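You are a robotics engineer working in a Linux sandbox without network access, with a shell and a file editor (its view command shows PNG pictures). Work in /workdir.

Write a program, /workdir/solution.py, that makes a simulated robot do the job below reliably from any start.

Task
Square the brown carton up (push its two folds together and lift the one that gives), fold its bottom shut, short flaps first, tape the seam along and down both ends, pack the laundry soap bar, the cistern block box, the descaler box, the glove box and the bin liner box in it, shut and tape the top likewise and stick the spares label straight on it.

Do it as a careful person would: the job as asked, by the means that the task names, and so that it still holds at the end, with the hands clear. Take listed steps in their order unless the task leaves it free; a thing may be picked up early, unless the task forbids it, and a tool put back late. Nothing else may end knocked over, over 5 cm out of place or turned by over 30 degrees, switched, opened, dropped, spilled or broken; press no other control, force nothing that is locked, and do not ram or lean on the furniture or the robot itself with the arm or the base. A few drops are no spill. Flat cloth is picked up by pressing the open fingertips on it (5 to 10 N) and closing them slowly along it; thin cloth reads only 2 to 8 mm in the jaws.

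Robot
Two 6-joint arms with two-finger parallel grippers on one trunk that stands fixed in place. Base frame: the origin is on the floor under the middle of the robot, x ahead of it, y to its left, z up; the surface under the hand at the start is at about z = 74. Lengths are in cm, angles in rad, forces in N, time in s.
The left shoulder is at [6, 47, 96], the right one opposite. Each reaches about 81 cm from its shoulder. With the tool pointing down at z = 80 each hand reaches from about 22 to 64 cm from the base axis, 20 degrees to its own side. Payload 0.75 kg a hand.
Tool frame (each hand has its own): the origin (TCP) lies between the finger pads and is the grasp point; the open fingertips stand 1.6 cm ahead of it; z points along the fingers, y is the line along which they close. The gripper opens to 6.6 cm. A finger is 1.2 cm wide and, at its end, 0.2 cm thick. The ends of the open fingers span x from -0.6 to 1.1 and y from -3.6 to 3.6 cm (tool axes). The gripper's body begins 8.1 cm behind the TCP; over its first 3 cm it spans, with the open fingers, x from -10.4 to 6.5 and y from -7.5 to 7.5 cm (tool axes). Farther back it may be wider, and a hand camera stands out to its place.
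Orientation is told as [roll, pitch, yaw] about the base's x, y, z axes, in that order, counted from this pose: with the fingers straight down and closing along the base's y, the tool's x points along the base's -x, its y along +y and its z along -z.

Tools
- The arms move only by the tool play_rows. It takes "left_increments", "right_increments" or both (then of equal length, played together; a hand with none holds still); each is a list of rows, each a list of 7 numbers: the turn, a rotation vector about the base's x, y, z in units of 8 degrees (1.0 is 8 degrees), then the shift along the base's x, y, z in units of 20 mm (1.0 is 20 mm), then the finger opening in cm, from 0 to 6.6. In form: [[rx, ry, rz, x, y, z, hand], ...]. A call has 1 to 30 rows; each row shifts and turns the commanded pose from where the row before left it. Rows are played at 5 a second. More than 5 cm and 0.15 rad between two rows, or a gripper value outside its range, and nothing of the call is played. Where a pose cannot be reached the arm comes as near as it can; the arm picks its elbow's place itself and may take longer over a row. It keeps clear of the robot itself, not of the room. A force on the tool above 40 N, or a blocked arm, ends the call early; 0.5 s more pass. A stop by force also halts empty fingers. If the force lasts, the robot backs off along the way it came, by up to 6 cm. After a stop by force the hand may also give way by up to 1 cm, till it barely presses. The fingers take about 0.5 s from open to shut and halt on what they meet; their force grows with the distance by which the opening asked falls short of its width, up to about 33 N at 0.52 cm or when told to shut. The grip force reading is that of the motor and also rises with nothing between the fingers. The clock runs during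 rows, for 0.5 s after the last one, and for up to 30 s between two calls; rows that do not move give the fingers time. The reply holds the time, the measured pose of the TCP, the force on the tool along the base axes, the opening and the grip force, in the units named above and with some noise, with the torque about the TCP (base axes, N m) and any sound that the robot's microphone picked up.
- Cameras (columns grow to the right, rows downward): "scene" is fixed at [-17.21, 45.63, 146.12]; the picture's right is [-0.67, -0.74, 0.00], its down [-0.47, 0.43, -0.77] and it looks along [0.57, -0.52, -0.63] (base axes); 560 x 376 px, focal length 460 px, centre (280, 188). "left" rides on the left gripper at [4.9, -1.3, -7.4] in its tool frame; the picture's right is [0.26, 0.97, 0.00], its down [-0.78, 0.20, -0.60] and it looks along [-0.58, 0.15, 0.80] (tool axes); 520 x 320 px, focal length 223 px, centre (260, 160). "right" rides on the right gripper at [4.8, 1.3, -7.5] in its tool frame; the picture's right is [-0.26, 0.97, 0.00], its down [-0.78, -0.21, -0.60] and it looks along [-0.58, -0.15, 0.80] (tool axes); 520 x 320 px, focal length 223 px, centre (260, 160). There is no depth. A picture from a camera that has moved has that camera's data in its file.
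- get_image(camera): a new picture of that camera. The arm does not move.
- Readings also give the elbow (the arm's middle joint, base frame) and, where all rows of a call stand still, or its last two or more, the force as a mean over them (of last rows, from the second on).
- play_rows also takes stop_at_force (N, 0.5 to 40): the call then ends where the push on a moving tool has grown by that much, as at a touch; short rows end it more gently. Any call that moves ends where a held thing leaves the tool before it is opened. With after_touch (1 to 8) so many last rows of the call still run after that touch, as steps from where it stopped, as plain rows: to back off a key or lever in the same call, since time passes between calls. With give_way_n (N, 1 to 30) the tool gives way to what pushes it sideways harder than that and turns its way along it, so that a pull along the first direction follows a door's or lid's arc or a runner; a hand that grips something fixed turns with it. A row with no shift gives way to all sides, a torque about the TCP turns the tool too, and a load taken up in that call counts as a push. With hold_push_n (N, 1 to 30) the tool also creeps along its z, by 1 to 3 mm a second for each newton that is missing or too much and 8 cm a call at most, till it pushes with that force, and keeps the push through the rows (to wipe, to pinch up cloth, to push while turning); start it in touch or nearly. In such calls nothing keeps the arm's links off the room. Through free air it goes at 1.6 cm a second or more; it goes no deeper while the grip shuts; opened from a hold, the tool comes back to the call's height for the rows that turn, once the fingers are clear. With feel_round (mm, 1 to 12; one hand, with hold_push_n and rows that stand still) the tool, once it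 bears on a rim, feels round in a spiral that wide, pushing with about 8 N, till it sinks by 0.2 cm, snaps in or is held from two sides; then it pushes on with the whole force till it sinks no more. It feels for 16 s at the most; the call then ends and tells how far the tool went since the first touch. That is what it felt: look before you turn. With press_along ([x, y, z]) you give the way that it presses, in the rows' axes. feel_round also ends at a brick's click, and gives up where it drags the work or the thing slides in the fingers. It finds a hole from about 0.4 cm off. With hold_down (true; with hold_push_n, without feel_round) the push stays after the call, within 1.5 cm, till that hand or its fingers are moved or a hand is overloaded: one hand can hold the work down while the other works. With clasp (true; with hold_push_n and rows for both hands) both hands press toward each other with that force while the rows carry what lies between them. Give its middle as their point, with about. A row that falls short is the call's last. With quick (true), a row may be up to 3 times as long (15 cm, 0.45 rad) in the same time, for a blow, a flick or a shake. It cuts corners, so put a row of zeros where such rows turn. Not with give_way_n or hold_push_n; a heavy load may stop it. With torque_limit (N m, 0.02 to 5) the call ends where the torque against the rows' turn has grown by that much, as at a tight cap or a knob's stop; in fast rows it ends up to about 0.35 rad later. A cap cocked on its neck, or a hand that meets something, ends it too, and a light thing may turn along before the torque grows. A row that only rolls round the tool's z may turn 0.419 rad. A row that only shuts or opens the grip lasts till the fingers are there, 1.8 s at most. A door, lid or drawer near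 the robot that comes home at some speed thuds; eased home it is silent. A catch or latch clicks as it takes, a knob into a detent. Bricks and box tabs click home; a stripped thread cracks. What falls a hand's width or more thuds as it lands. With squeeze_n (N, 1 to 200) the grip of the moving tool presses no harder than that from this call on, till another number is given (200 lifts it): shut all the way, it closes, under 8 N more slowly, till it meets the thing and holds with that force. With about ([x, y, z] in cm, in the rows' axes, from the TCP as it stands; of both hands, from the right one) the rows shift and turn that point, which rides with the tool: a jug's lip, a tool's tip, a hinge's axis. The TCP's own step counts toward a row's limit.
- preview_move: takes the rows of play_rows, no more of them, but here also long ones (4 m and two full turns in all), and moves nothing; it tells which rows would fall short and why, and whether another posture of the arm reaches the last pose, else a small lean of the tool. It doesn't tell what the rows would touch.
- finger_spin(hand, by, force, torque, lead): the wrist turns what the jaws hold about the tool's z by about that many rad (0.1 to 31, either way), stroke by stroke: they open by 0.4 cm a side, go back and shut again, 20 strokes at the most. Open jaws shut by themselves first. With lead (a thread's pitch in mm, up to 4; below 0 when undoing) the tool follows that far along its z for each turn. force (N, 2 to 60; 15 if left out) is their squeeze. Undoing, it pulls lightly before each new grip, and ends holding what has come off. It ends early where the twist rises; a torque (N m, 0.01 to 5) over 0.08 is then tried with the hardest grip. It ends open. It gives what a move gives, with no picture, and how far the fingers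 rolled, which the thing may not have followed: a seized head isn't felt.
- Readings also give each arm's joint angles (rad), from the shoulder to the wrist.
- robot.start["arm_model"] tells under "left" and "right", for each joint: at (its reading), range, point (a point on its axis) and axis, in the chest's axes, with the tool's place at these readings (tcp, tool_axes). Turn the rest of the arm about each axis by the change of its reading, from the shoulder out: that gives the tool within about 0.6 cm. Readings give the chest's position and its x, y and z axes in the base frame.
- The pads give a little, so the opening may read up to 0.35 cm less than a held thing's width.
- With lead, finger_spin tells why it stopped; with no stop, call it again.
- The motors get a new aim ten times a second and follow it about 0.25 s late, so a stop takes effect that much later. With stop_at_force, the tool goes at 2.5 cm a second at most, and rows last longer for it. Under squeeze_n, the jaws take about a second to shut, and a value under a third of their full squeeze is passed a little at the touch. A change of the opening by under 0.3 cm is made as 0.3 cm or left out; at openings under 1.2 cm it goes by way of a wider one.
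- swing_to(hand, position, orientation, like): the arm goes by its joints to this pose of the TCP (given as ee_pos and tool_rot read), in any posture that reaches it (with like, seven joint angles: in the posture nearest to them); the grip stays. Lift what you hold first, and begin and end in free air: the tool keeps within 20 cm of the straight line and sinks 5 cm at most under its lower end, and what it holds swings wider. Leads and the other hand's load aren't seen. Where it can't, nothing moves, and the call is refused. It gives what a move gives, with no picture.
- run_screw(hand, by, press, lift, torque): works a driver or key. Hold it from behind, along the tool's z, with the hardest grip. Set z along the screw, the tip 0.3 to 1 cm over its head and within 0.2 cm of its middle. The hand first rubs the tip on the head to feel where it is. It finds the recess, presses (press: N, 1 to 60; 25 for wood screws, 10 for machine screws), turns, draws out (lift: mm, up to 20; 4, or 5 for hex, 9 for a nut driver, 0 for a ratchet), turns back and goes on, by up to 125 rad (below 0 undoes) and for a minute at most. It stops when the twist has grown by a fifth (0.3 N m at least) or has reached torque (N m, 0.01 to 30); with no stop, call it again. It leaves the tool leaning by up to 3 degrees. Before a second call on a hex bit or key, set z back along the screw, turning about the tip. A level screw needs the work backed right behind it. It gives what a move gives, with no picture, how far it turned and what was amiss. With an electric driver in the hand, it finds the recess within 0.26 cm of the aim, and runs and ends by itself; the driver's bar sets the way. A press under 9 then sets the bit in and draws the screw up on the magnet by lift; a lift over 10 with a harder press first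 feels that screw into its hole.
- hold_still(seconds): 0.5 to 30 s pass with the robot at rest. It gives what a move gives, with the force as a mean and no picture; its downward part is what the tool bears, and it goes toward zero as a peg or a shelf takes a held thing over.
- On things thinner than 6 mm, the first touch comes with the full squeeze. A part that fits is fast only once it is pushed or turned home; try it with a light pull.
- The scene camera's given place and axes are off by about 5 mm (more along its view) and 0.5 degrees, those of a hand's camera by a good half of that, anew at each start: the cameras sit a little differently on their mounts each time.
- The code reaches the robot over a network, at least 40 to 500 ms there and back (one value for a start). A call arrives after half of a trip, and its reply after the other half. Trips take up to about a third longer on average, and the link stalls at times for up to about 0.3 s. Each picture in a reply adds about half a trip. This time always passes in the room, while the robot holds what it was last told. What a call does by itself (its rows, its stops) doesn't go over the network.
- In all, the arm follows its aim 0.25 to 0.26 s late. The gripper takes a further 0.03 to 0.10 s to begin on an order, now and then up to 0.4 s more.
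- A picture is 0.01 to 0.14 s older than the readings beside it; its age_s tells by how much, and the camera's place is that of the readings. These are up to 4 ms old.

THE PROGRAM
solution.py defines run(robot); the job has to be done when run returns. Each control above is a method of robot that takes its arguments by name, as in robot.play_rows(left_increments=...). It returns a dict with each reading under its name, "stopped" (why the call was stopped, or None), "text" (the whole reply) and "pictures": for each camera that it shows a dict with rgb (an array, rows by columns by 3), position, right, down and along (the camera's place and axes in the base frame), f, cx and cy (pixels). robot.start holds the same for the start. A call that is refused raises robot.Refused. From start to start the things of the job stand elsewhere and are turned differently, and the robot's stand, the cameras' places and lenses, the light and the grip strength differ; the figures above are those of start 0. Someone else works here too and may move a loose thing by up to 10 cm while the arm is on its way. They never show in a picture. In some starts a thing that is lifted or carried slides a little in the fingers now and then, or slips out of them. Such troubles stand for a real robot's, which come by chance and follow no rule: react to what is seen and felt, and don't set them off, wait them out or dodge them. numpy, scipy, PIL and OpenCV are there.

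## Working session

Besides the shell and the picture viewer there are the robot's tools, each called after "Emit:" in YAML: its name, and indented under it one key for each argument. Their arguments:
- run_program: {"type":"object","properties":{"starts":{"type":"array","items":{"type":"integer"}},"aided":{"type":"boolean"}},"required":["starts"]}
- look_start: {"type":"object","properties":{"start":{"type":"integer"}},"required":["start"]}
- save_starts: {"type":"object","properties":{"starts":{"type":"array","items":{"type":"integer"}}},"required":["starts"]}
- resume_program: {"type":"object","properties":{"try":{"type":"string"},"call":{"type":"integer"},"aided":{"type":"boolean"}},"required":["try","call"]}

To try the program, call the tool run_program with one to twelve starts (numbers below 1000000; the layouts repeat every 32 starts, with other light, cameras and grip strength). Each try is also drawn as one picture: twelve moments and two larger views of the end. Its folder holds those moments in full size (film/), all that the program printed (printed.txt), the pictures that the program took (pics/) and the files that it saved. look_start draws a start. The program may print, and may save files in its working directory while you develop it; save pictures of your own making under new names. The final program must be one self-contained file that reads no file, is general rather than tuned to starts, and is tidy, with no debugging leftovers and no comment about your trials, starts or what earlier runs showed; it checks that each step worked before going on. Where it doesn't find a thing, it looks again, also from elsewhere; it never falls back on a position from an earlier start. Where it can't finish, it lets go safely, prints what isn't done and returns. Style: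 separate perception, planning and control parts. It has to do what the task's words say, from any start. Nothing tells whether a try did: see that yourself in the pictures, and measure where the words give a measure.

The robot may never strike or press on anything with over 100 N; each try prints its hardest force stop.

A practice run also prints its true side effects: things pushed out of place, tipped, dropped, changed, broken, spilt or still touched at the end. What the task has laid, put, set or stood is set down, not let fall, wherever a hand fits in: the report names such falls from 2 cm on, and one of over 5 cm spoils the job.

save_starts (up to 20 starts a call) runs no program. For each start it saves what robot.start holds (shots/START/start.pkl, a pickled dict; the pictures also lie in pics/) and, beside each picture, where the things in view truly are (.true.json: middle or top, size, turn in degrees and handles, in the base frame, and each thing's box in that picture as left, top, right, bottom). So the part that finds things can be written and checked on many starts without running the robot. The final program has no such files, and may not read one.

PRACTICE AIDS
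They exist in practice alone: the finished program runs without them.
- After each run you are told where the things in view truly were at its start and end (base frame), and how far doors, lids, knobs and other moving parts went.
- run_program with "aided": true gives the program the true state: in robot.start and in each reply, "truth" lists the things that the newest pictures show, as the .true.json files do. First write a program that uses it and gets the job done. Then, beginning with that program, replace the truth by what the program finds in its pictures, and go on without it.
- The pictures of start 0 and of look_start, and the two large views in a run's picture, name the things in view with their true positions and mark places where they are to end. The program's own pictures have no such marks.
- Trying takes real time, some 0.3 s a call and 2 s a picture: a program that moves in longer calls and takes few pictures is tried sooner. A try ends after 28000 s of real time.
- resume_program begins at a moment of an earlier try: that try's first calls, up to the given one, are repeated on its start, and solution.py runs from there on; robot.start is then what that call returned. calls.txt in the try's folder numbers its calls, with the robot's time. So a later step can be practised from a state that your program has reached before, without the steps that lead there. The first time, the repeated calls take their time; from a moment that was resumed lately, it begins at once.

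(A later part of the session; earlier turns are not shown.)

```bash
cd /workdir && ls src keep dev && wc -l src/* && dev/s 161 | cut -c1-220 | head -120
```

```text
dev:
S.py
all
armfit.py
b
batest.py
calfit.py
calfit2.py
camerr.py
clear.py
ct.py
dry
ed.py
go
gt.py
guntest.py
home
it.py
l
lay.pkl
lens.py
mklay.py
mont.py
names.py
near.py
plantest.py
ptest.py
q.py
r
rect.py
s
slips.py
strips.py
tails.py
tk.py
tm.py
tops.py
tp.py
v
z

keep:
122.py
150.py
src122
src150

src:
a_geometry.py
b_perception.py
b_things.py
c_travel.py
d_plan.py
d_site.py
dev.py
devend.py
e_control.py
exp.py
f_job.py
lib0.py
x0.py
   308 src/a_geometry.py
   199 src/b_perception.py
   336 src/b_things.py
   140 src/c_travel.py
   508 src/d_plan.py
   128 src/d_site.py
   143 src/dev.py
     6 src/devend.py
   343 src/e_control.py
     5 src/exp.py
   530 src/f_job.py
   221 src/lib0.py
    48 src/x0.py
  2915 total
== 161_start112 105 270.6
53/S1 g 63 laundry e(-0.0 0.0 -0) -> None
 g 72 laundry e(-0.0 -0.0 -0) -> None
 g 81 laundry e(0.0 -0.0 -0) -> None
 g 90 laundry e(-0.0 -0.0 -0) -> None
 g 99 laundry e(-0.0 -0.1 -0) -> None
 EXC Failure('the fingers do not get round the laundry soap bar') [('square_up', 2121), ('place_flat', 2113), ('make_room', 2067), ('park', 2058), ('pick', 2035), ('approach', 2016)]
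== 161_start113 759 2113.7
473/S12 none? area 505 14.5
753/S20 DONE
== 161_start114 728 1931.2
186/S5 h 268 (([1. , 0. , 0.7]), -1)
276/S6 h 284 (([1. , 0. , 0.4]), -7)
641/S17 h 649 (([1. , 0. , 0.5]), -7)
722/S20 DONE
== 161_start115 448 1115.3
386/S10 ! 408 ["stopped in row 5 (left hand): changed by as much as was asked"]
 Trying again: the cistern block box is hemmed in.
 c 441 5 (32.6 -6.2 -5) sh3 [ 0  0 -1 -2] e[-0.4  0.4 -0. ] y-4.0 B lw88
 447 park cistern
 EXC Failure('the left arm finds no way to where it has to go') [('pack', 2088), ('put_in', 2077), ('park', 2058), ('pick', 2035), ('approach', 2009), ('travel', 1850)]
== 161_start116 748 2035.7
261/S6 h 269 (([0.7, 0. , 0.7]), -14)
464/S13 g 488 bin lin e(5.6 1.1 0) -> None
651/S17 h 659 (([1.4, 0. , 0. ]), -2)
733/S20 DONE
== 161_start117 791 2039.7
387/S11 ! 425 ['stopped in row 5 (left hand): the held thing left the tool']
 Trying again: a move ended early (stopped in row 5 (left hand): the held thing left the tool).
 g 466 descale e(-6.2 4.2 -0) -> None
504/S12 none? area 536 14.25
785/S20 DONE
== 161_start118 723 2205.0
708/S20 DONE
== 161_start119 728 1844.1
555/S16 h 628 (([0.9, 0. , 1. ]), 0)
636/S17 h 644 (([0.8, 0. , 0.7]), 0)
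666/S18 h 692 (([-1.4,  0. ,  0.3]), 0)
722/S20 DONE
== 161_start120 321 714.3
52/S1 ! 95 ['stopped in row 19 (left hand): passed its limit at 40 N']
 Trying again: a move ended early (stopped in row 19 (left hand): passed its limit at 40 N).
 f 107 flat ca (43.3 -7.4 130) e(12.2 15.0 -136)
 ! 124 ['stopped in row 8 (right hand): the arm was blocked (hand on something outside)']
 Trying again: the right arm is held up on its way.
 f 136 flat ca (37.0 -9.0 84) e(6.0 21.8 174)
 ! 138 ['stopped in row 17 (right hand): passed its limit at 42 N']
 Trying again: the right arm is held up on its way.
 none 150 flat carton 3
 f 179 flat ca (46.2 -43.1 84) e(11.9 -3.1 179)
 g 182 glove b e(0.3 15.9 22) -> None
 none 187 glove box 3
 none 210 glove box 11
 none 216 glove box 3
 none 238 glove box 10
 none 243 glove box 3
 none 265 glove box 11
 none 270 glove box 3
 none 293 glove box 11
 none 299 glove box 3
 none 321 glove box 10
 EXC Failure('the glove box is not to be seen') [('square_up', 2121), ('place_flat', 2113), ('make_room', 2067), ('park', 2058), ('pick', 2035), ('approach', 2015), ('find', 1935)]
== 161_start121 795 1996.3
530/S13 ! 552 ["stopped in row 5 (right hand): changed by as much as was asked"]
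789/S20 DONE
== 161_start122 769 1916.0
394/S10 g 415 cistern e(-2.9 -3.8 1) -> None
763/S20 DONE
== 161_start123 733 1907.6
433/S12 none? area 465 11.5
727/S20 DONE
```

```bash
cd /workdir && sed -n 1,290p src/f_job.py
```

```text
# ======================================================================
# The job
# ======================================================================

# Tape that is being stuck down is heard to rip off the roll, once in about 2.5 cm.
LEAST_RIPS = {"far end": 2, "far half": 3, "near half": 4, "corner": 0, "near end": 1}


class Job:
    """The steps of the job, each made of looking, planning, moving and checking."""

    def __init__(self, robot):
        self.world = World()
        self.body = Body(robot, self.world)
        self.eyes, self.arm = Eyes(self.body, self.world), self.body.arm
        self.reserved, self.places, self.gun_held = [], {}, GUN_IN_TOOL
        self.put_back = {}

    def steps(self):
        return [("look the table over", self.look_over),
                ("square the carton up", self.square_up),
                ("stand it on end", self.stand_up),
                *self.shutting("bottom", 140, 78),
                ("tip it over", self.tip_over),
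                ("set it upright", self.set_upright),
                *((f"pack the {name}", partial(self.pack, name)) for name in ITEMS),
                *self.shutting("top", 130, 66),
                ("stick the label on", self.stick_label),
                ("see that the label is straight", self.inspect),
                ("leave the tape gun as it lay", self.turn_gun_back)]

    def look_over(self):
        self.eyes.survey()
        self.places = carton_places(self.world)
        self.reserved = [gun_way(self.world.things[GUN]), work_way(*self.places.values())]
        self.places[GUN] = self.world.things[GUN]

    def approach(self, name, hand, paths, choose=lambda frame: None):
        """Put the open fingers round a thing, looking at it before and after the last stretch: it may be moved meanwhile.

        paths(frame, choose(frame)) are that stretch and the path that is to follow. Gives the frame and the choice.
        """
        for _ in range(5):
            choice = choose(self.world.things[name])
            self.body.travel(hand, sum(paths(self.world.things[name], choice), []))
            if found := self.eyes.glance(name, hand):
                self.world.things[name], path = found, paths(found, choice)[0]
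                if self.body.probe(hand, path) and self.eyes.glance(name, hand):
                    return found, choice
                self.body.move(hand, path[0])
            self.eyes.find(name, hand)
        raise Failure(f"the fingers do not get round the {name}")

    def release(self, hand, opening):
        self.body.grip(hand, opening, squeeze_n=200)
        self.arm[hand].bear()
        self.put_back.pop(hand, None)

    # The small boxes

    def pick(self, name, grips, most=np.inf):
        """Lift a small box by the easiest of some grips, if it costs no more than `most`; gives that grip."""
        hand = ITEMS[name].hand
        arm = self.arm[hand]

        def grip_for(block):
            grip, _, cost = plan_grip(self.world, name, block, grips)
            if cost > most:
                raise Setback(f"the {name} is hemmed in")
            return grip
        item, chosen = self.approach(name, hand, lambda block, grip: [item_reach(block, *grip)], grip_for)
        if np.abs(self.body.grip(hand, 0, squeeze_n=14) - item.size[1:]).min() > 0.5:
            raise Setback(f"the {name} is not between the fingers")
        arm.bear(arm.at.into(item.surface()))
        self.put_back[hand] = partial(self.set_down, name, item, chosen)
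        self.body.nudge(hand, 7 * Z)
        return chosen

    def set_down(self, name, spot, grip):
        hand, path = ITEMS[name].hand, [shifted(pose, 0.1 * Z, 0) for pose in item_reach(spot, *grip)]
        self.body.travel(hand, descent(path[-1], 7), [name])
        self.body.move(hand, path[-1])
        self.release(hand, OPEN)
        self.world.things[name] = spot
        self.body.move(hand, path[0]._replace(grip=OPEN))

    def park(self, name, ways=(), depth=0):
        """Set a small box aside, off some ways and so that it can be gripped for packing."""
        hand = ITEMS[name].hand
        grip, way, _ = plan_grip(self.world, name, self.world.things[name], ANY_GRIP)
        for other in way.blocked_by(self.world) if depth < 1 else ():
            self.park(other, [way, *ways], depth + 1)
        self.body.rest(OTHER[hand])
        grip = self.pick(name, ANY_GRIP)
        self.set_down(name, plan_parking(self.world, name, grip, [*ways, *self.reserved]), grip)
        self.world.things[name] = self.eyes.glance(name, hand) or self.eyes.find(name, hand)

    def make_room(self, *ways):
        """Take the small boxes off some ways; True if any was on them."""
        blocking = [(name, way) for way in ways for name in way.blocked_by(self.world)]
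        for name, way in blocking:
            if name in way.blocked_by(self.world):
                self.park(name, ways)
        return bool(blocking)

    def put_in(self, name):
        hand = ITEMS[name].hand
        self.eyes.watch()
        self.shift_carton(self.places["packing"])
        paths = packing_paths(footing(self.world.things[CARTON]), name)
        self.body.rest(OTHER[hand])
        if plan_grip(self.world, name, self.eyes.find(name, hand), packing_grips(name))[2] > EASY:
            self.park(name)
        self.pick(name, packing_grips(name), EASY)
        self.body.travel(hand, sum(paths.values(), []), [name])
        self.body.follow({hand: paths["in"] + paths["down"]})
        if self.arm[hand].give[2] > 1.2:
            self.body.follow({hand: paths["down"][::-1] + paths["down"]})
        self.release(hand, paths["out"][0].grip)
        self.body.follow({hand: paths["out"]})

    def pack(self, name):
        if not self.eyes.sees_packed(name):
            self.put_in(name)
            if not self.eyes.sees_packed(name):
                raise Setback(f"the {name} is not in the carton")
        del self.world.things[name]

    # Erecting and moving the carton

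    def slide_flat(self, goal):
        """One stroke of the fingertips on the flat carton."""
        paths = sliding_paths(self.world.things[FLAT], goal)
        for hand in reversed(paths):
            self.body.travel(hand, descent(paths[hand][0], 6) + paths[hand])
            self.body.move(hand, paths[hand][0], free=True)
            self.body.feel(hand, TABLE)
        self.body.follow({hand: dragged(path, self.arm[hand].want.p[2]) for hand, path in paths.items()}, hold_push_n=8)
        self.body.follow({hand: descent(self.arm[hand].want, 6)[::-1] for hand in paths})

    def place_flat(self):
        """Make room to open the carton, sliding it if need be; gives the plan for opening it."""
        goal = None
        for _ in range(12):
            flat = self.eyes.find_flat()
            option, way, cost = plan_squaring(self.world, self.places["bottom"])
            if cost >= FEASIBLE and (goal is None or alike(flat, goal, 3, 5)):
                goal, slide, _ = plan_sliding(self.world, self.places["bottom"])
            if self.make_room(way if cost < FEASIBLE else slide, *self.reserved):
                continue
            if cost < FEASIBLE:
                return option
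            self.slide_flat(goal)
        raise Failure("there is no room to open the carton")

    def square_up(self):
        bed, skew = self.place_flat()
        keys = squaring_keys(self.world.things[FLAT], bed, skew)
        for hand in HANDS[::-1]:
            self.body.travel(hand, sweep(partial(fold_pose, hand), sum(keys.values(), [])))
        self.work_folds(keys["reach"], free=True)
        self.work_folds(keys["lower"])
        for hand in HANDS:
            self.body.feel_table(hand)
        self.work_folds(keys["ready"])
        self.prise(keys["meet"], keys["prise"])
        self.work_folds(keys["catch"], step=0.25)
        if self.work_folds(keys["bend"]) < fold_distance(keys["bend"][-1]):
            raise Setback("the carton has slipped from between the hands")
        self.body.wait(3)
        self.work_folds(keys["lay"])
        self.work_folds(keys["leave"])
        del self.world.things[FLAT]
        self.eyes.watch(lying_tube(bed))

    def work_folds(self, keys, step=0.8, **options):
        """Take both hands through some keys; gives the distance between their fingertips."""
        self.body.follow(sweep_both(fold_pose, keys, step), **options)
        return np.linalg.norm(self.arm["left"].lowest_tip - self.arm["right"].lowest_tip)

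    def prise(self, meet, lift):
        """Push the folds together and lift the right one. It gives only if both are pushed at the height of their creases."""
        before = self.work_folds(meet)
        for _ in range(4):
            if max(abs(arm.give[2]) for arm in self.arm.values()) < 0.1:
                break
            for arm in self.arm.values():
                arm.learn_height()
            self.work_folds(meet[::-1])
            before = self.work_folds(meet)
        if not 0.35 < before - self.work_folds(lift) < 1.4:
            self.work_folds([key._replace(squeeze=min(key.squeeze, 3)) for key in (meet + lift)[::-1]])
            raise Setback("the carton does not open")

    def pinch(self, reach, onward, needed=True):
        self.body.travel("right", reach + onward)
        self.body.follow({"right": reach}, free=True)
        if not 0.1 < self.body.grip("right", 0) < 0.8 and needed:
            raise Setback("the carton's flap is not between the fingers")

    def carry(self, path, goal):
        """Pinch the carton by a long flap and take it along a path. If it slips out, it lands on the old side or the new one."""
        before, ready = self.world.things[CARTON], shifted(path[0], Z - 6 * path[0].R[:, 2], OPEN)
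        self.pinch([ready] + line(ready, path[0]._replace(grip=OPEN)), path)
        with suppress(Setback):
            self.body.follow({"right": path})
        self.body.grip("right", 3)
        self.body.nudge("right", np.clip(104 - self.arm["right"].at.p[2], 2, 8) * Z)
        if self.eyes.watch(goal, before).R[2] @ goal.R[2] < 0.5:
            raise Setback("the carton has slipped out of the fingers")

    def stand_up(self):
        tube, goal = self.world.things[CARTON], self.places["bottom"]
        self.carry(standing_way(footing(tube, -HALF_WIDTH * tube.across), goal), upturned(goal))

    def shift_carton(self, goal, slack=1.8):
        for _ in range(3):
            carton = self.world.things[CARTON]
            if alike(footing(carton), goal, slack, 2.2 * slack) or carton.flaps[2] > UPRIGHT:
                return
            self.carry(dragging(carton, goal), Carton((*goal.p[:2], carton.p[2]), goal.R, carton.skirt, carton.flaps, carton.shear))

    def tip_over(self):
        before = self.world.things[CARTON]
        rest = upright(41, before.p[1], TABLE, before.yaw)
        keys = tipping_keys(before.rim, rest)
        for hand in HANDS:
            self.body.travel(hand, sweep(partial(clasp_pose, hand), sum(keys.values(), [])))
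        for stage in keys:
            self.body.follow(sweep_both(clasp_pose, keys[stage]), free=stage == "reach")
        if self.eyes.watch(on_end(rest), before).R[2, 2] > 0.5:
            raise Setback("the carton has slipped from between the hands")

    def set_upright(self):
        goal = self.places["packing"]
        self.carry(righting(footing(self.world.things[CARTON]), goal), on_bottom(goal))

    # Shutting and taping

    def shutting(self, side, bend, lean):
        return [(f"fold the near {side} flap", partial(self.fold_short_flap, side, -1, bend)),
                (f"fold the far {side} flap", partial(self.fold_short_flap, side, 1, bend)),
                (f"fold and tape the long {side} flaps", partial(self.shut_and_tape, side, lean)),
                ("lay the tape gun down", self.return_gun)]

    def shut_and_tape(self, side, lean):
        self.shift_carton(self.places[side])
        self.shut_long_flaps()
        step_aside = [long_flap_path(self.world.things[CARTON], "left", "aside")]
        self.attempt(partial(self.tape_seam, lean, step_aside), ["right"])
        self.body.rest("left")

    def fold_short_flap(self, side, end, bend):
        """A flap that has been bent before need not be pinched: the fingers push it on."""
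        self.shift_carton(self.places[side], 1.8 if end < 0 else 4)
        carton, flap = self.world.things[CARTON], int(end > 0)
        paths = short_flap_paths(carton, end, bend)
        self.pinch(paths["reach"], paths["over"] + paths["back"], needed=not carton.flaps[flap])
        carton.flaps[flap] = UPRIGHT
        self.body.follow({"right": paths["over"]})
        self.body.wait(6)
        if carton.rim.into(self.arm["right"].lowest_tip)[2] > 0:
            raise Setback("a short flap does not fold")
        self.body.follow({"right": paths["back"]})
        carton.flaps[flap] = 65
        self.eyes.watch()

    def shut_long_flaps(self):
        """Fold the left flap while the right hand keeps the short ones down, then the right; the left hand holds both."""
        def path(hand, *stages):
            return long_flap_path(self.world.things[CARTON], hand, *stages)
        carton = self.world.things[CARTON]
        wedging = wedge_paths(carton) if carton.flaps[2] < UPRIGHT else {}
        if wedging:
            self.body.travel("right", wedging["reach"] + wedging["in"])
            self.body.follow({"right": wedging["reach"]}, free=True)
        self.body.travel("left", path("left", "draw", "crease", "hold", "both", "aside"))
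        if wedging:
            self.body.follow({"right": wedging["in"]})
        self.body.follow({"left": path("left", "draw")})
        if wedging:
            self.body.follow({"right": wedging["out"]})
        self.body.follow({"left": path("left", "crease")})
        self.body.wait(4)
        self.body.follow({"left": path("left", "hold")})
        self.world.things[CARTON].flaps[[0, 1, 3]] = 90
        self.eyes.watch(hands=["right"])
        self.body.travel("right", path("right", "draw", "crease", "hold"))
```

```bash
cd /workdir && sed -n 1,200p src/b_things.py
```

```text
# ======================================================================
# Perception: things, found by laying their coloured shapes over the pictures
# ======================================================================

TABLE = 74.0
PLATFORM = span((-30, -65, 76.8), (17.7, 65, 83))
CARD, RED, TEAL = Colour(34, 11, 0.2), Colour(2, 12, 0.25), Colour(190, 14, 0.09)
RED_OR_BROWN, COLOURED, BLACK = Colour(18, 28, 0.2), Colour(0, 180, 0.13), Colour(0, -1, 0)
PALE = 0.08

Item = namedtuple("Item", "size hand colour")
ITEMS = {"laundry soap bar": Item((9.5, 5.2, 3.4), "left", Colour(54, 11, 0.33)),
         "cistern block box": Item((9.8, 5.0, 3.0), "left", Colour(220, 16, 0.22)),
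         "descaler box": Item((8.2, 4.4, 3.6), "left", Colour(145, 25, 0.17)),
         "glove box": Item((10.5, 5.0, 3.8), "right", Colour(332, 18, 0.15)),
         "bin liner box": Item((11.0, 4.4, 4.0), "right", Colour(268, 22, 0.15))}
FLAT, CARTON, GUN, LABEL, FEEDER, LEAFLET = "flat carton", "carton", "tape gun", "label", "label feeder", "leaflet"
HALF_LENGTH, HALF_WIDTH, WALL, FLAP = 12.2, 8.7, 10.6, 8.3
UPRIGHT = 15
FLAT_SIZE = vec(40.7, 27.7, 1.0)
LABEL_LENGTH, LABEL_WIDTH, FEEDER_HEIGHT = 11.4, 7.6, 7.5


def corners(low, high):
    return np.array(list(product(*zip(low, high))), float)


def grid(frame, xs, ys):
    return frame.out(np.stack(np.meshgrid(xs, ys, [0.0], indexing="ij"), -1)[:, :, 0])


def table_colour(views):
    """What the grey table looks like to one camera."""
    points = grid(upright(0, 0, TABLE, 0), np.arange(24, 56), np.arange(-64, 56))
    seen = np.vstack([view.sample(view.rgb, points).reshape(-1, 3) for view in views])
    seen = seen[seen.min(1) > 0]
    return np.median(seen[seen[:, 2] >= 0.8 * np.percentile(seen[:, 2], 92)], axis=0)


class Fit:
    """A shape laid over some views. shape(eye, *values) gives, by colour, the convex outlines seen from the eye."""

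    def __init__(self, shape, views, values):
        self.shape, self.views, self.values = shape, views, vec(*values)
        self.pixels = np.concatenate([view.covered(*part) for view in views for part in shape(view.p, *values).items()])
        self.score = self.pixels.sum()

    @property
    def support(self):
        """The share of the shape's visible pixels that have its colour; low if hardly any are visible."""
        return np.count_nonzero(self.pixels > 0.2) / (np.count_nonzero(np.abs(self.pixels) > 0.2) + 60)

    def refined(self, steps, fineness=0.05):
        steps = vec(*steps)
        found = optimize.minimize(lambda u: -Fit(self.shape, self.views, self.values + u * steps).score, 0 * steps,
                                  method="Nelder-Mead", options={"initial_simplex": np.eye(len(steps) + 1, len(steps)),
                                                                 "xatol": fineness, "fatol": np.inf})
        return Fit(self.shape, self.views, self.values + found.x * steps)


def best_fit(shape, views, guesses, steps, keep=4):
    def score(fit):
        return fit.score
    rough = sorted((Fit(shape, views, guess) for guess in guesses), key=score)[-keep:]
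    return max((fit.refined(steps, 0.15) for fit in rough), key=score).refined(-0.5 * vec(*steps))


def steepness(view, points):
    return (view.p - points)[..., 2] / np.linalg.norm(view.p - points, axis=-1)


def survey_map(views, colour, height):
    """A grid at some height over the table, and each view's vote for a colour at its points."""
    points = grid(upright(0, 0, TABLE + height, 0), np.arange(12, 84, 0.5), np.arange(-84, 72, 0.5))
    return points, np.array([view.sample(view.evidence(colour), points) * steepness(view, points) ** 3 for view in views])


def patch(views, colour, height, width):
    """Where the views agree on a patch of some colour and width at some height over the table."""
    points, votes = survey_map(views, colour, height)
    share = np.maximum(votes, 0).sum(0) / (np.abs(votes).sum(0) + 1)
    middle, around = (ndimage.gaussian_filter(share, size * width, mode="constant") for size in (0.6, 2.4))
    return points.reshape(-1, 3)[np.argmax(middle - 2 * around)]


def from_above(views, place):
    """The views that look down on a place most steeply."""
    least = 0.7 * max(steepness(view, place) for view in views)
    return [view for view in views if steepness(view, place) > least]


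def item_shape(item, saturations, eye, frame):
    """A small box is coloured but for a band along its top and one of its ends. Glare may make it pale."""
    half = vec(*item.size) / 2
    faces = [(Z, (-1, -0.45, 1), (1, 1, 1)), (X, (1, -1, -1), (1, 1, 1)),
             (Y, (-1, 1, -1), (1, 1, 1)), (-Y, (-1, -1, -1), (1, -1, 1))]
    outlines = [frame.out(half * corners(low, high)) for normal, low, high in faces if frame.into(eye) / half @ normal > 1]
    return {item.colour._replace(saturation=saturation): outlines for saturation in saturations}


def find_item(name, views):
    def lying(x, y, yaw):
        return Block((x, y, TABLE + item.size[2] / 2), rot(Z, yaw), item.size)

    def shape(*saturations):
        return lambda eye, *values: item_shape(item, saturations, eye, lying(*values))
    item = ITEMS[name]
    place = patch(views, item.colour, item.size[2], 5)
    guesses = [(*upright(*place, yaw).out(-0.5 * Y)[:2], yaw) for yaw in range(0, 360, 30)]
    fit = best_fit(shape(PALE, item.colour.saturation), from_above(views, place), guesses, (1, 1, 8), 8)
    vivid = Fit(shape(item.colour.saturation), fit.views, fit.values)
    return lying(*fit.values) if fit.support > 0.45 and vivid.support > 0.2 else None


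def area_inside(carton, colour, view):
    """How many square cm of a colour a view shows in the open carton."""
    points = grid(carton, np.arange(-HALF_LENGTH, HALF_LENGTH, 0.5), np.arange(-HALF_WIDTH, HALF_WIDTH, 0.5)) - 1.5 * Z
    return np.count_nonzero(view.sample(view.evidence(colour), points) > 0.2) / 4


def find_flat(views):
    """The flat carton's frame on the table. Its x points from the fold with the short wall on top to the other one."""
    outline = corners(FLAT_SIZE * (-0.5, -0.5, 0), FLAT_SIZE * (0.5, 0.5, 0.9))
    place = patch(views, CARD, 1, 25)
    views, guesses = from_above(views, place), [(*place[:2], yaw) for yaw in range(0, 180, 15)]
    fit = best_fit(lambda eye, x, y, yaw: {CARD: [upright(x, y, TABLE, yaw).out(outline)]}, views, guesses, (1, 1, 3), 2)
    x, y, yaw = fit.values

    def slits(frame):
        """How much darker than its surroundings the card is where the slits between the flaps would be."""
        points = grid(frame, np.arange(-6.5, -0.4, 0.1), np.r_[-12:-6, 7:13]) + 1.3 * Z
        lines = np.hstack([view.sample(view.hsv[..., 2], points)[:, view.sample(view.evidence(CARD), points[::60]).min(0) > 0]
                           for view in views])
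        return np.sum(1 - lines.min(0) / np.median(lines, axis=0)) / (lines.shape[1] + 1)
    return max((upright(x, y, TABLE, yaw + turn) for turn in (0, 180)), key=slits) if fit.support > 0.85 else None


# The gun's frame: origin where the handle begins, x toward the roller, y toward the roll, z up as it lies.
GUN_HEIGHT, HUB, ROLLER = 2.9, vec(5.7, 2.7, 2.5), vec(16.2, -3.3, 0)
CIRCLE = np.array([(cosd(a), sind(a), 0) for a in range(0, 360, 20)])
HANDLE = corners((-13.1, -1.05, -1.2), (-0.1, 1.05, 1.2))
ROLL, TAPE_END = (np.vstack([(*middle[:2], z) + radius * CIRCLE for z in (2.5, -2.5)]) for middle, radius in ((HUB, 5.3), (ROLLER, 1.2)))
# Roll, pitch and the height of the roll's middle: the right side up, upside down, and on edge with the handle down or propped up.
GUN_LIES = [(0, 0, GUN_HEIGHT), (180, -4, 3.1), (-90, -21, 5.4), (-90, 0, 5.4)]


def on_edge(gun):
    return abs(gun.R[2, 2]) < 0.5


def gun_shape(eye, gun):
    """The red handle and hub. From below, a grey plate hides all but the end of the one and the edge of the other."""
    handle, hub = HANDLE, HUB + 3.6 * CIRCLE
    if gun.into(eye)[2] < 0:
        handle, hub = np.minimum(handle, (-5, 9, 9)), hub[hub[:, 1] > 3.5] * (1, 1, -1)
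    return {RED: [gun.out(handle), gun.out(hub)]}


def roll_shape(eye, gun):
    parts = [ROLL[ROLL[:, 1] > 3.5]] if gun.into(eye)[2] < -8 else [ROLL, TAPE_END]
    return {RED_OR_BROWN: [gun.out(part) for part in parts]}


def resting_gun_shape(eye, gun):
    return gun_shape(eye, gun) | (roll_shape(eye, gun) if on_edge(gun) else {})


def find_gun(views):
    """The gun on the table, whichever way it lies. Its red parts tell where it is, and its roll which way is meant."""
    def fitted(roll, pitch, height):
        def lying(x, y, yaw):
            R = rot(Z, yaw) @ rot(Y, pitch) @ rot(X, roll)
            return Frame((x, y, TABLE + height - R[2, :2] @ HUB[:2]), R)
        guesses = [(*lying(*place[:2], yaw).out(-part)[:2], yaw) for yaw in range(0, 360, 8) for part in (HUB, -5 * X, -9 * X)]
        fit = best_fit(lambda eye, *values: gun_shape(eye, lying(*values)), from_above(views, place), guesses, (0.8, 0.8, 4))
        gun = lying(*fit.values)
        return fit.score + Fit(lambda eye: roll_shape(eye, gun), fit.views, ()).score, fit.support > (0.55 if roll else 0.75), gun
    place = patch(views, RED, GUN_HEIGHT + HUB[2], 7)
    _, seen, gun = max((fitted(*lie) for lie in GUN_LIES), key=lambda found: found[0])
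    return gun if seen else None


def label_shape(label, ground):
    """The teal band at the end of the label to which its x points, and a margin of what the label lies on."""
    end, side = LABEL_LENGTH / 2, LABEL_WIDTH / 2
    parts = {TEAL: [((end - 2.3, -side, 0), (end, side, 0))],
             ground: [((-2, way * side, 0), (end, way * (side + 1.6), 0)) for way in (1, -1)]
             + [((end, -side, 0), (end + 2, side, 0))]}
    return {colour: [label.out(corners(*ends)) for ends in outlines] for colour, outlines in parts.items()}


def band_shape(eye, label):
    return {TEAL: label_shape(label, BLACK)[TEAL]}


def find_label(views, height=FEEDER_HEIGHT, ground=BLACK):
    def lying(x, y, yaw):
        return upright(*vec(x, y, TABLE + height) - rot(Z, yaw) @ X * (LABEL_LENGTH / 2 - 1.15), yaw)
```

```bash
cd /workdir && sed -n 200,340p src/b_things.py
```

```text
        return upright(*vec(x, y, TABLE + height) - rot(Z, yaw) @ X * (LABEL_LENGTH / 2 - 1.15), yaw)
    place = patch(views, TEAL, height, 3)
    views, guesses = from_above(views, place), [(*place[:2], yaw) for yaw in range(-72, 73, 12)]
    label = lying(*best_fit(lambda eye, *values: label_shape(lying(*values), ground), views, guesses, (0.8, 0.8, 4)).values)
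    return label if Fit(lambda eye: band_shape(eye, label), views, ()).support > 0.3 else None


SHAPES = {GUN: resting_gun_shape, LABEL: lambda eye, label: label_shape(label, BLACK),
          **{name: partial(item_shape, item, [0.55 * item.colour.saturation]) for name, item in ITEMS.items()}}


def find_near(shape, frame, views):
    """Where exactly a thing lies, if it still lies about at a frame."""
    fit = best_fit(lambda eye, *values: shape(eye, frame.moved(*values)), views, [(0, 0, 0)], (0.8, 0.8, 4))
    found = frame.moved(*fit.values)
    return found if fit.support > 0.5 and alike(frame, found, 1.3, 7) else None


def slid(held, swivel, x=0.0, z=0.0, roll=0.0):
    """A frame in the tool's frame after it has moved between the pads. To roll, it has to prise them apart."""
    R = rot(Z, roll) @ rot(Y, swivel)
    return Frame(vec(x, 0, z) + Z - R @ Z, R).frame(held)


def find_held(shape, tool, held, views, support):
    """Where a thing lies in the tool's frame that lay at `held` in it."""
    guesses, steps = [(angle, 0, 0) for angle in (-30, -15, 0, 15, 30)], (4, 0.5, 0.5)
    fit = best_fit(lambda eye, *values: shape(eye, tool.frame(slid(held, *values))), views, guesses, steps, 2)
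    return slid(held, *fit.refined(steps).values) if fit.support > support else None


def find_leaflet(spots):
    """The leaning sheet on which most of the spots beyond the things lie, as a thick block."""
    spots = spots[span((50, -70, TABLE + 3), (98, 40, TABLE + 30)).distance(spots) < 0]

    def on_sheet(R):
        depths = spots @ R[:, 0]
        counts, edges = np.histogram(depths, np.arange(-60, 120, 0.5))
        return spots[np.abs(depths - edges[np.convolve(counts, (1, 1)).argmax()]) < 0.5] @ R
    R = max((rot(Z, yaw) @ rot(Y, lean) for yaw in range(-40, 41) for lean in range(20, 41, 2)), key=lambda R: len(on_sheet(R)))
    if len(on_sheet(R)) < 40:
        return None
    low, high = np.percentile(on_sheet(R), (1.5, 98.5), axis=0) + ((0, -7, -6), (10, 3, 1))
    return Block(R @ (low + high) / 2, R, high - low)


def find_table(views):
    """The space over the grey table top."""
    points, votes = survey_map(views, COLOURED, 0)
    grey = points[votes.sum(0) < -0.7 * np.abs(votes).sum(0) - 0.05]

    def edge(inward, low, high):
        counts, places = np.histogram(grey @ inward, np.arange(low, high, 0.5) + 0.25)
        return places[np.convolve(counts, (1, 1, 1, -1, -1, -1), "valid").argmax() + 3]
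    return span((edge(X, 14, 38), edge(Y, -90, -58), 0), (100, -edge(-Y, -78, -44), 2 * TABLE))


class Carton(Frame):
    """The erected carton: the middle of its walls, with x along the long ones and z toward the flaps to be worked on.

    `flaps` are the angles by which the near, far, right and left one are folded in;
    `skirt` is how far open flaps stand out at the other end.
    """

    def __init__(self, p, R, skirt, flaps=(0, 0, 0, 0), shear=0.0):
        super().__init__(p, R)
        self.skirt, self.flaps, self.shear = skirt, vec(*flaps), shear
        self.rim, self.across = Frame(self.out(WALL / 2 * Z), R), rot(Z, shear) @ Y

    def outlines(self):
        along, across = (HALF_LENGTH + 0.15) * X, (HALF_WIDTH + 0.15) * self.across
        parts = [corners((-1, -1, -WALL - self.skirt), (1, 1, 0.2)) @ (along, across, Z)]
        for middle, half, angle in zip((-along, along, -across, across), (across, across, along, along), self.flaps):
            flap = (FLAP + 0.2) * (Z * cosd(angle) - unit(middle) * sind(angle))
            parts.append(corners((1, -0.97, 0), (1, 0.97, 1)) @ (middle, half, flap))
        return [self.rim.out(part) for part in parts]

    @property
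    def bulk(self):
        points = self.into(np.vstack(self.outlines()))
        return self.block(span(points.min(0), points.max(0)))


def varied(carton, x, y, yaw, shear, *long_flaps):
    """The carton moved, sheared and with its long flaps turned. Any flap that is folded in keeps it nearly square."""
    play = 3 if carton.skirt < 1 or carton.flaps[0] > UPRIGHT else 40
    flaps = (*carton.flaps[:2], *np.minimum(long_flaps or carton.flaps[2:], 90))
    return Carton(carton.p + (x, y, 0), rot(Z, yaw) @ carton.R, carton.skirt, flaps, np.clip(shear, -play, play))


def floor_ignored(view, near_edge):
    """The wooden floor, which shows before the table's near edge, looks like card."""
    pixels = np.dstack(np.indices(view.rgb.shape[:2])[::-1])
    past_edge = view.rays(pixels) @ np.cross(vec(near_edge + 1, 0, TABLE) - view.p, Y) > 0
    other = copy(view)
    other.known = {CARD: np.minimum(view.evidence(CARD), past_edge)}
    return other


def find_carton(guesses, views):
    """The carton, standing on the same side as the one of some guesses that fits best."""
    def rough(guess):
        places = [(x, y, 0, guess.shear) for x, y in product((-8, 0, 8), repeat=2)]
        return best_fit(lambda eye, *values: {CARD: varied(guess, *values).outlines()}, views, places, (2, 2, 5, 5), 2)
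    fit, guess = max(((rough(guess), guess) for guess in guesses), key=lambda pair: pair[0].score)
    fit = Fit(fit.shape, views, (*fit.values, *guess.flaps[2:])).refined((0.5, 0.5, 2, 3, -6, -6))
    return varied(guess, *fit.values) if fit.support > 0.8 else None


class World:
    """What is known of the table, and a frame for each thing that stands on it."""

    BULK = {GUN: [span((-13.3, -1.1, -1.2), (0, 1.1, 1.2)), span((0, -2.7, -2.9), (11.1, 8.1, 2.9)),
                  span((11, -4.5, -2.9), (17.4, 0, 2.9))],
            FEEDER: [span((-3.4, -6, -FEEDER_HEIGHT), (8.4, 6, 0))],
            LABEL: [span((-LABEL_LENGTH / 2, -LABEL_WIDTH / 2, -0.3), (0, LABEL_WIDTH / 2, 0.1))],
            FLAT: [span(FLAT_SIZE * (-0.5, -0.5, 0), FLAT_SIZE * (0.5, 0.5, 1.3))]}

    def __init__(self):
        self.table = None
        self.things = {"unseen things": span((15, -80, 60), (90, 80, 84)), "unseen leaflet": span((60, -55, 60), (90, 12, 102))}

    def bulk(self, name, frame=None):
        frame = frame or self.things[name]
        if name in self.BULK:
            return [frame.block(part) for part in self.BULK[name]]
        return [frame.bulk if name == CARTON else frame]

    def obstacles(self, ignore=()):
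        return [PLATFORM] + [block for name in self.things if name not in ignore for block in self.bulk(name)]

    def on_table(self, points, margin):
        return self.table.distance(points).max() < -margin

    @property
    def near_edge(self):
        return self.table.p[0] - self.table.size[0] / 2
```

```bash
cd /workdir && cat src/e_control.py
```

```text
# ======================================================================
# Control
# ======================================================================

class Arm:
    """One arm: where it is meant to be, where it is read to be, and what it was told.

    The joints trail their aim by their friction and sag under their weight, so the
    aim is put ahead of the wanted pose by as much.
    """

    def __init__(self, hand, reading, calibration):
        self.hand, self.calibration = hand, calibration
        self.bear()
        self.slack, self.push = np.zeros(6), np.zeros(3)
        self.read(reading)
        self.grip = self.opening if reading[hand + "_grip_force"] < 3 else 0.0
        self.restart()
        self.aim = self.aim_for(self.q)

    def bear(self, load=None, weight=0.0, contact=np.zeros(3)):
        """Note what the hand holds: its points and the one that it pushes with, in the tool's frame, and its weight."""
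        self.load, self.weight, self.contact = load, weight, contact

    def read(self, reading):
        self.opening, self.force = reading[self.hand + "_opening"], vec(*reading[self.hand + "_contact_force"])
        R = Rotation.from_euler("xyz", reading[self.hand + "_tool_rot"]).as_matrix() @ DOWN
        self.read_pose = Frame(reading[self.hand + "_ee_pos"], R)
        self.q_read = np.delete(reading[self.hand + "_joint angles"], 2)
        self.at = self.calibration.on_arm(self.hand, self.q_read, self.read_pose)

    @property
    def want(self):
        return Pose(*forward(self.hand, self.q)[:2], self.grip, self.push)

    @property
    def give(self):
        """How far something holds the tool off its wanted place."""
        return self.at.p - self.want.p

    @property
    def lowest_tip(self):
        return min(self.at.out([(0, side * self.opening / 2, TIP) for side in (1, -1)]), key=lambda p: p[2])

    def aim_for(self, q):
        p, R, points, axes = forward(self.hand, q)
        sag = GRAVITY_SAG * np.cross(axes, p - points)[:, 2]
        torque = np.cross(axes, p + R @ self.contact - points) @ self.push
        if self.weight:
            torque += np.cross(axes, p + R @ self.load.mean(0) - points)[:, 2] * self.weight
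        ahead = FRICTION_LAG * self.slack + sag + torque / STIFFNESS
        p, R = forward(self.hand, q + ahead - self.calibration.offset[self.hand])[:2]
        return Frame(p - self.calibration.foot[self.hand], R)

    def row_to(self, q, grip, push=np.zeros(3)):
        self.push = push
        self.slack = np.clip(self.slack + (q - self.q) / np.radians(0.1), -1, 1)
        aim = self.aim_for(q)
        turn, shift = to_rotvec(aim.R @ self.aim.R.T), aim.p - self.aim.p
        part = 1 / max(1, np.linalg.norm(turn) / 0.148, np.linalg.norm(shift) / 4.9)
        self.aim = Frame(self.aim.p + part * shift, from_rotvec(part * turn) @ self.aim.R)
        self.q, self.grip = q, float(np.clip(grip, 0, OPEN))
        return [*(np.degrees(part * turn) / 8).tolist(), *(part * shift / 2).tolist(), self.grip]

    def learn_offset(self):
        """In free air, what is left of the error is an error in the recorded aim."""
        twist = to_rotvec(self.at.R @ self.want.R.T)
        gain = 1.0 if np.linalg.norm(self.give) > 0.4 else 0.6
        self.aim = Frame(self.aim.p + gain * self.give, from_rotvec(gain * twist) @ self.aim.R)

    def learn_height(self):
        self.aim = Frame(self.aim.p + 0.8 * self.give * Z, self.aim.R)

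    def restart(self):
        """Take the place where the arm has stopped as the wanted one."""
        q = self.q_read + self.calibration.offset[self.hand]
        self.q, self.aim = (track(self.hand, [self.at], q) or [q])[0], self.read_pose


class Body:
    """Both arms, moved along paths of poses."""

    def __init__(self, robot, world):
        self.robot, self.world, self.calibration = robot, world, Calibration()
        self.arm = {hand: Arm(hand, robot.start, self.calibration) for hand in HANDS}
        self.reply, self.heard = robot.start, ""

    def adopt(self, calibration):
        self.calibration = calibration
        for arm in self.arm.values():
            arm.calibration, aim = calibration, arm.aim
            arm.read(self.reply)
            arm.restart()
            arm.aim = aim

    def picture(self, camera):
        picture = self.robot.get_image(camera=camera)["pictures"][camera]
        return self.calibration.correct(View(camera, picture, self.arm[camera].q_read if camera in HANDS else None))

    def take(self, reply):
        self.reply = reply
        self.heard += str(reply.get("heard") or "")
        for arm in self.arm.values():
            arm.read(reply)

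    def play(self, runs, free=False, **options):
        """Play runs of (joint angles, grip) by hand; True if all of it was played."""
        length = max(len(run) for run in runs.values())
        calls = int(np.ceil(length / 30))
        for part in np.array_split(np.arange(length), calls):
            rows = {hand + "_increments": [self.arm[hand].row_to(*run[min(k, len(run) - 1)]) for k in part]
                    for hand, run in runs.items()}
            self.take(self.robot.play_rows(**rows, **options))
            if self.reply["stopped"] or "out of reach" in self.reply["text"]:
                for hand in HANDS if self.reply["stopped"] else runs:
                    self.arm[hand].restart()
                return False
        for hand in runs:
            if free:
                self.arm[hand].learn_offset()
            elif "hold_push_n" in options:
                self.arm[hand].restart()
        return True

    def follow(self, paths, **options):
        """Follow a path of poses with each named hand, at the same time."""
        runs, lead_in = {}, {hand: line(self.arm[hand].want, path[0]) for hand, path in paths.items()}
        longest = max(map(len, lead_in.values()))
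        for hand, path in paths.items():
            path = lead_in[hand] + lead_in[hand][-1:] * (longest - len(lead_in[hand])) + path[1:]
            joints = track(hand, path, self.arm[hand].q)
            if joints is None:
                raise Setback(f"the {hand} arm cannot follow its path")
            runs[hand] = [(q, pose.grip, pose.push) for q, pose in zip(joints, path)]
        played = self.play(runs, **options)
        if not played and "stop_at_force" not in options:
            raise Setback(f"a move ended early ({self.reply['stopped'] or 'out of reach'})")
        return played

    def probe(self, hand, path):
        """Follow a path unless something is in the way. The first stretch only turns the joints' friction round."""
        self.follow({hand: path[:2]})
        return self.follow({hand: path[2:]}, stop_at_force=16)

    def move(self, hand, pose, step=1.5, **options):
        return self.follow({hand: line(self.arm[hand].want, pose, step)}, **options)

    def settle(self, hand):
        """In free air, bring the tool to its wanted place."""
        arm = self.arm[hand]
        if np.linalg.norm(arm.give) > 3:
            raise Setback(f"the {hand} arm is held up on its way")
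        arm.learn_offset()
        self.grip(hand, arm.grip)

    def nudge(self, hand, by):
        arm = self.arm[hand]
        path = line(arm.want, shifted(arm.want, by))
        joints = loose_track(hand, [pose.p for pose in path], arm.q)
        self.play({hand: [(q, pose.grip, pose.push) for q, pose in zip(joints, path)]})
        if self.reply["stopped"]:
            raise Setback(f"a move ended early ({self.reply['stopped']})")

    def grip(self, hand, opening, **options):
        self.play({hand: [(self.arm[hand].q, opening, self.arm[hand].push)] * (8 if options else 3)}, **options)
        return self.arm[hand].opening

    def feel(self, hand, lowest):
        """Lower the fingertips bit by bit until they touch; gives their height."""
        arm, free = self.arm[hand], self.arm[hand].force[2]
        while arm.force[2] < free + 7 and arm.lowest_tip[2] - arm.give[2] > lowest:
            self.nudge(hand, -0.2 * Z)
        return arm.lowest_tip[2]

    def feel_table(self, hand):
        """A fingertip that rests on the table tells the arm's own height best."""
        error = TABLE - self.feel(hand, TABLE - 1.2)
        if abs(error) > 0.6:
            raise Setback(f"the {hand} hand does not feel the table")
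        self.calibration.foot[hand] += error * Z
        self.arm[hand].read(self.reply)

    def wait(self, seconds):
        self.take(self.robot.hold_still(seconds=seconds))

    def room(self, hand, grip, ignore):
        other = self.arm[OTHER[hand]]
        balls = body_balls(other.hand, other.q, other.grip, other.load)
        return Room(hand, self.world.obstacles(ignore), balls, grip, self.arm[hand].load)

    def swing(self, hand, q):
        arm = self.arm[hand]
        aim = arm.aim_for(q)
        try:
            self.take(self.robot.swing_to(hand=hand, position=aim.p.tolist(), like=np.insert(q, 2, 0).tolist(),
                                          orientation=Rotation.from_matrix(aim.R @ DOWN).as_euler("xyz").tolist()))
        except self.robot.Refused:
            return False
        if self.reply["stopped"]:
            arm.restart()
            raise Setback(f"a swing ended early ({self.reply['stopped']})")
        arm.q, arm.aim = q, aim
        return True

    def drive(self, hand, stops, grip):
        """Go through joint-space stops. Rows cannot tell how a straight wrist is to bend, so a swing takes it past."""
        run = [q for a, b in zip([self.arm[hand].q, *stops], stops) for q in joint_steps(hand, a, b)]
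        while run:
            first, past = straight_stretch(run)
            if first and not self.play({hand: [(q, grip) for q in run[:first]]}):
                return False
            if first == len(run):
                break
            landed = next((k for k in range(past, len(run))[:7:2] if self.swing(hand, run[k])), None)
            if landed is None or landed == len(run) - 1:
                return self.play({hand: [(q, grip) for q in run[landed or first:]]})
            run = run[landed:]
        return True

    def travel(self, hand, path, ignore=(), like=None):
        """Go through free air to the beginning of a path, in a posture fit for all of it and like some other."""
        arm, grip = self.arm[hand], path[0].grip
        room = self.room(hand, grip, ignore)
        for _ in range(3):
            near = arm.q if like is None else like
            goals = sorted(entries(hand, path), key=lambda q: np.abs(q - near).sum() + 3 * (q[4] * near[4] < 0))
            route = next(filter(None, (room.route(arm.q, goal) for goal in goals if room.clearance(goal) > 0)), None)
            if route is None:
                raise Failure(f"the {hand} arm finds no way to where it has to go")
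            if self.drive(hand, route[1:], grip) and np.linalg.norm(arm.give) < 3:
                arm.learn_offset()
                if np.abs(arm.q_read - arm.q).max() < 0.5:
                    return
            if self.reply["stopped"]:
                break
            arm.restart()
        raise Setback(f"the {hand} arm is held up on its way")

    def rest(self, hand):
        self.travel(hand, [Pose(vec(30, 0, 104) + 46 * SIDE[hand], DOWN, OPEN)])

    def can_reach(self, hand, pose):
        return any(self.room(hand, pose.grip, ()).clearance(q) > 2 for q in postures(hand, pose))


class Eyes:
    """Takes the cameras to where they see a thing, and keeps the world up to date."""

    FINDERS = {FLAT: find_flat, GUN: find_gun, LABEL: find_label, **{name: partial(find_item, name) for name in ITEMS}}
    SHIFTS = (0 * X, 4 * X + 2 * Z, 5 * Z - 3 * X)

    def __init__(self, body, world):
        self.body, self.world, self.white = body, world, {}

    def view(self, camera):
        view = self.body.picture(camera)
        return view.balance(self.white[camera]) if self.white else view

    def tour(self, hand, poses, most=None):
        """Views from those of the poses that the hand can reach."""
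        views = []
        for pose in poses:
            if len(views) != most and self.body.can_reach(hand, pose):
                self.body.travel(hand, [pose])
                views.append(self.view(hand))
        return views

    def look_around(self, shift):
        views = []
        for hand in HANDS:
            self.body.rest(OTHER[hand])
            views += self.tour(hand, [shifted(pose, shift) for pose in survey_poses(hand)])
        self.body.rest("right")
        return views + [self.view("scene")]

    def survey(self):
        """Calibrate the arms and cameras on pictures from all around, and find everything in them."""
        views, missing = [], ["table"]
        for shift in self.SHIFTS:
            views += self.look_around(shift)
            try:
                calibration, spots = calibrate(views)
            except Setback:
                continue
            self.body.adopt(calibration)
            views = [calibration.correct(view) for view in views]
            self.white = {name: table_colour([view for view in views if view.name == name]) for name in (*HANDS, "scene")}
            views = [view.balance(self.white[view.name]) for view in views]
            found = {LEAFLET: find_leaflet(spots), **{name: find(views) for name, find in self.FINDERS.items()}}
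            missing = [name for name in found if found[name] is None]
            if not missing:
                self.world.things, self.world.table = {FEEDER: found[LABEL], **found}, find_table(views)
                return
        raise Failure(f"the {missing[0]} is not to be seen")

    def glance(self, name, hand):
        """Where a thing is, if the hand's camera sees it from here about where it was."""
        return find_near(SHAPES[name], self.world.things[name], [self.view(hand)])

    def look_for(self, name, hand, poses, most=None):
        found = self.FINDERS[name](self.tour(hand, poses, most) + [self.view("scene")])
        if found and self.world.on_table([found.p], -5):
            self.world.things[name] = found
        return self.world.things[name] is found

    def find(self, name, hand):
        """Look down on a thing. If it is not where it was, search the hand's half of the table first."""
        for shift in self.SHIFTS + self.SHIFTS[:2]:
            place = self.world.things[name].p
            if not self.look_for(name, hand, overhead_poses(hand, place + shift), 2):
                self.look_for(name, hand, [shifted(pose, shift) for pose in survey_poses(hand)])
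            elif np.linalg.norm(self.world.things[name].p - place) < 11:
                return self.world.things[name]
        raise Failure(f"the {name} is not to be seen")

    def find_flat(self):
        """Which way round the flat carton lies is hard to tell from a few views, so it is taken to be as before."""
        before = self.world.things[FLAT]
        self.body.rest("left")
        found = self.find(FLAT, "right")
        self.world.things[FLAT] = upright(*found.p, before.yaw + wrap(found.yaw - before.yaw, 180))
        return self.world.things[FLAT]

    def sees_packed(self, name):
        carton = self.world.things[CARTON]
        self.body.rest("left")
        views = self.tour("right", look_in_poses(carton.rim), 1)
        return any(area_inside(carton, ITEMS[name].colour, view) > 10 for view in views)

    def watch(self, guess=None, *others, hands=HANDS):
        """Find the erected carton near where it is expected, or else standing in one of some other ways."""
        guess = self.world.things[CARTON] = guess or self.world.things[CARTON]
        views = []
        for shift in (0 * X, 6 * X - 4 * Z):
            for hand in hands[::-1]:
                views += self.tour(hand, [shifted(pose, shift) for pose in watch_poses(hand, guess.rim.p)], 2)
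            views.append(self.view("scene"))
            if found := find_carton([guess, *others], [floor_ignored(view, self.world.near_edge) for view in views]):
                self.world.things[CARTON] = found
                return found
        raise Failure("the carton does not stand as it should")
```

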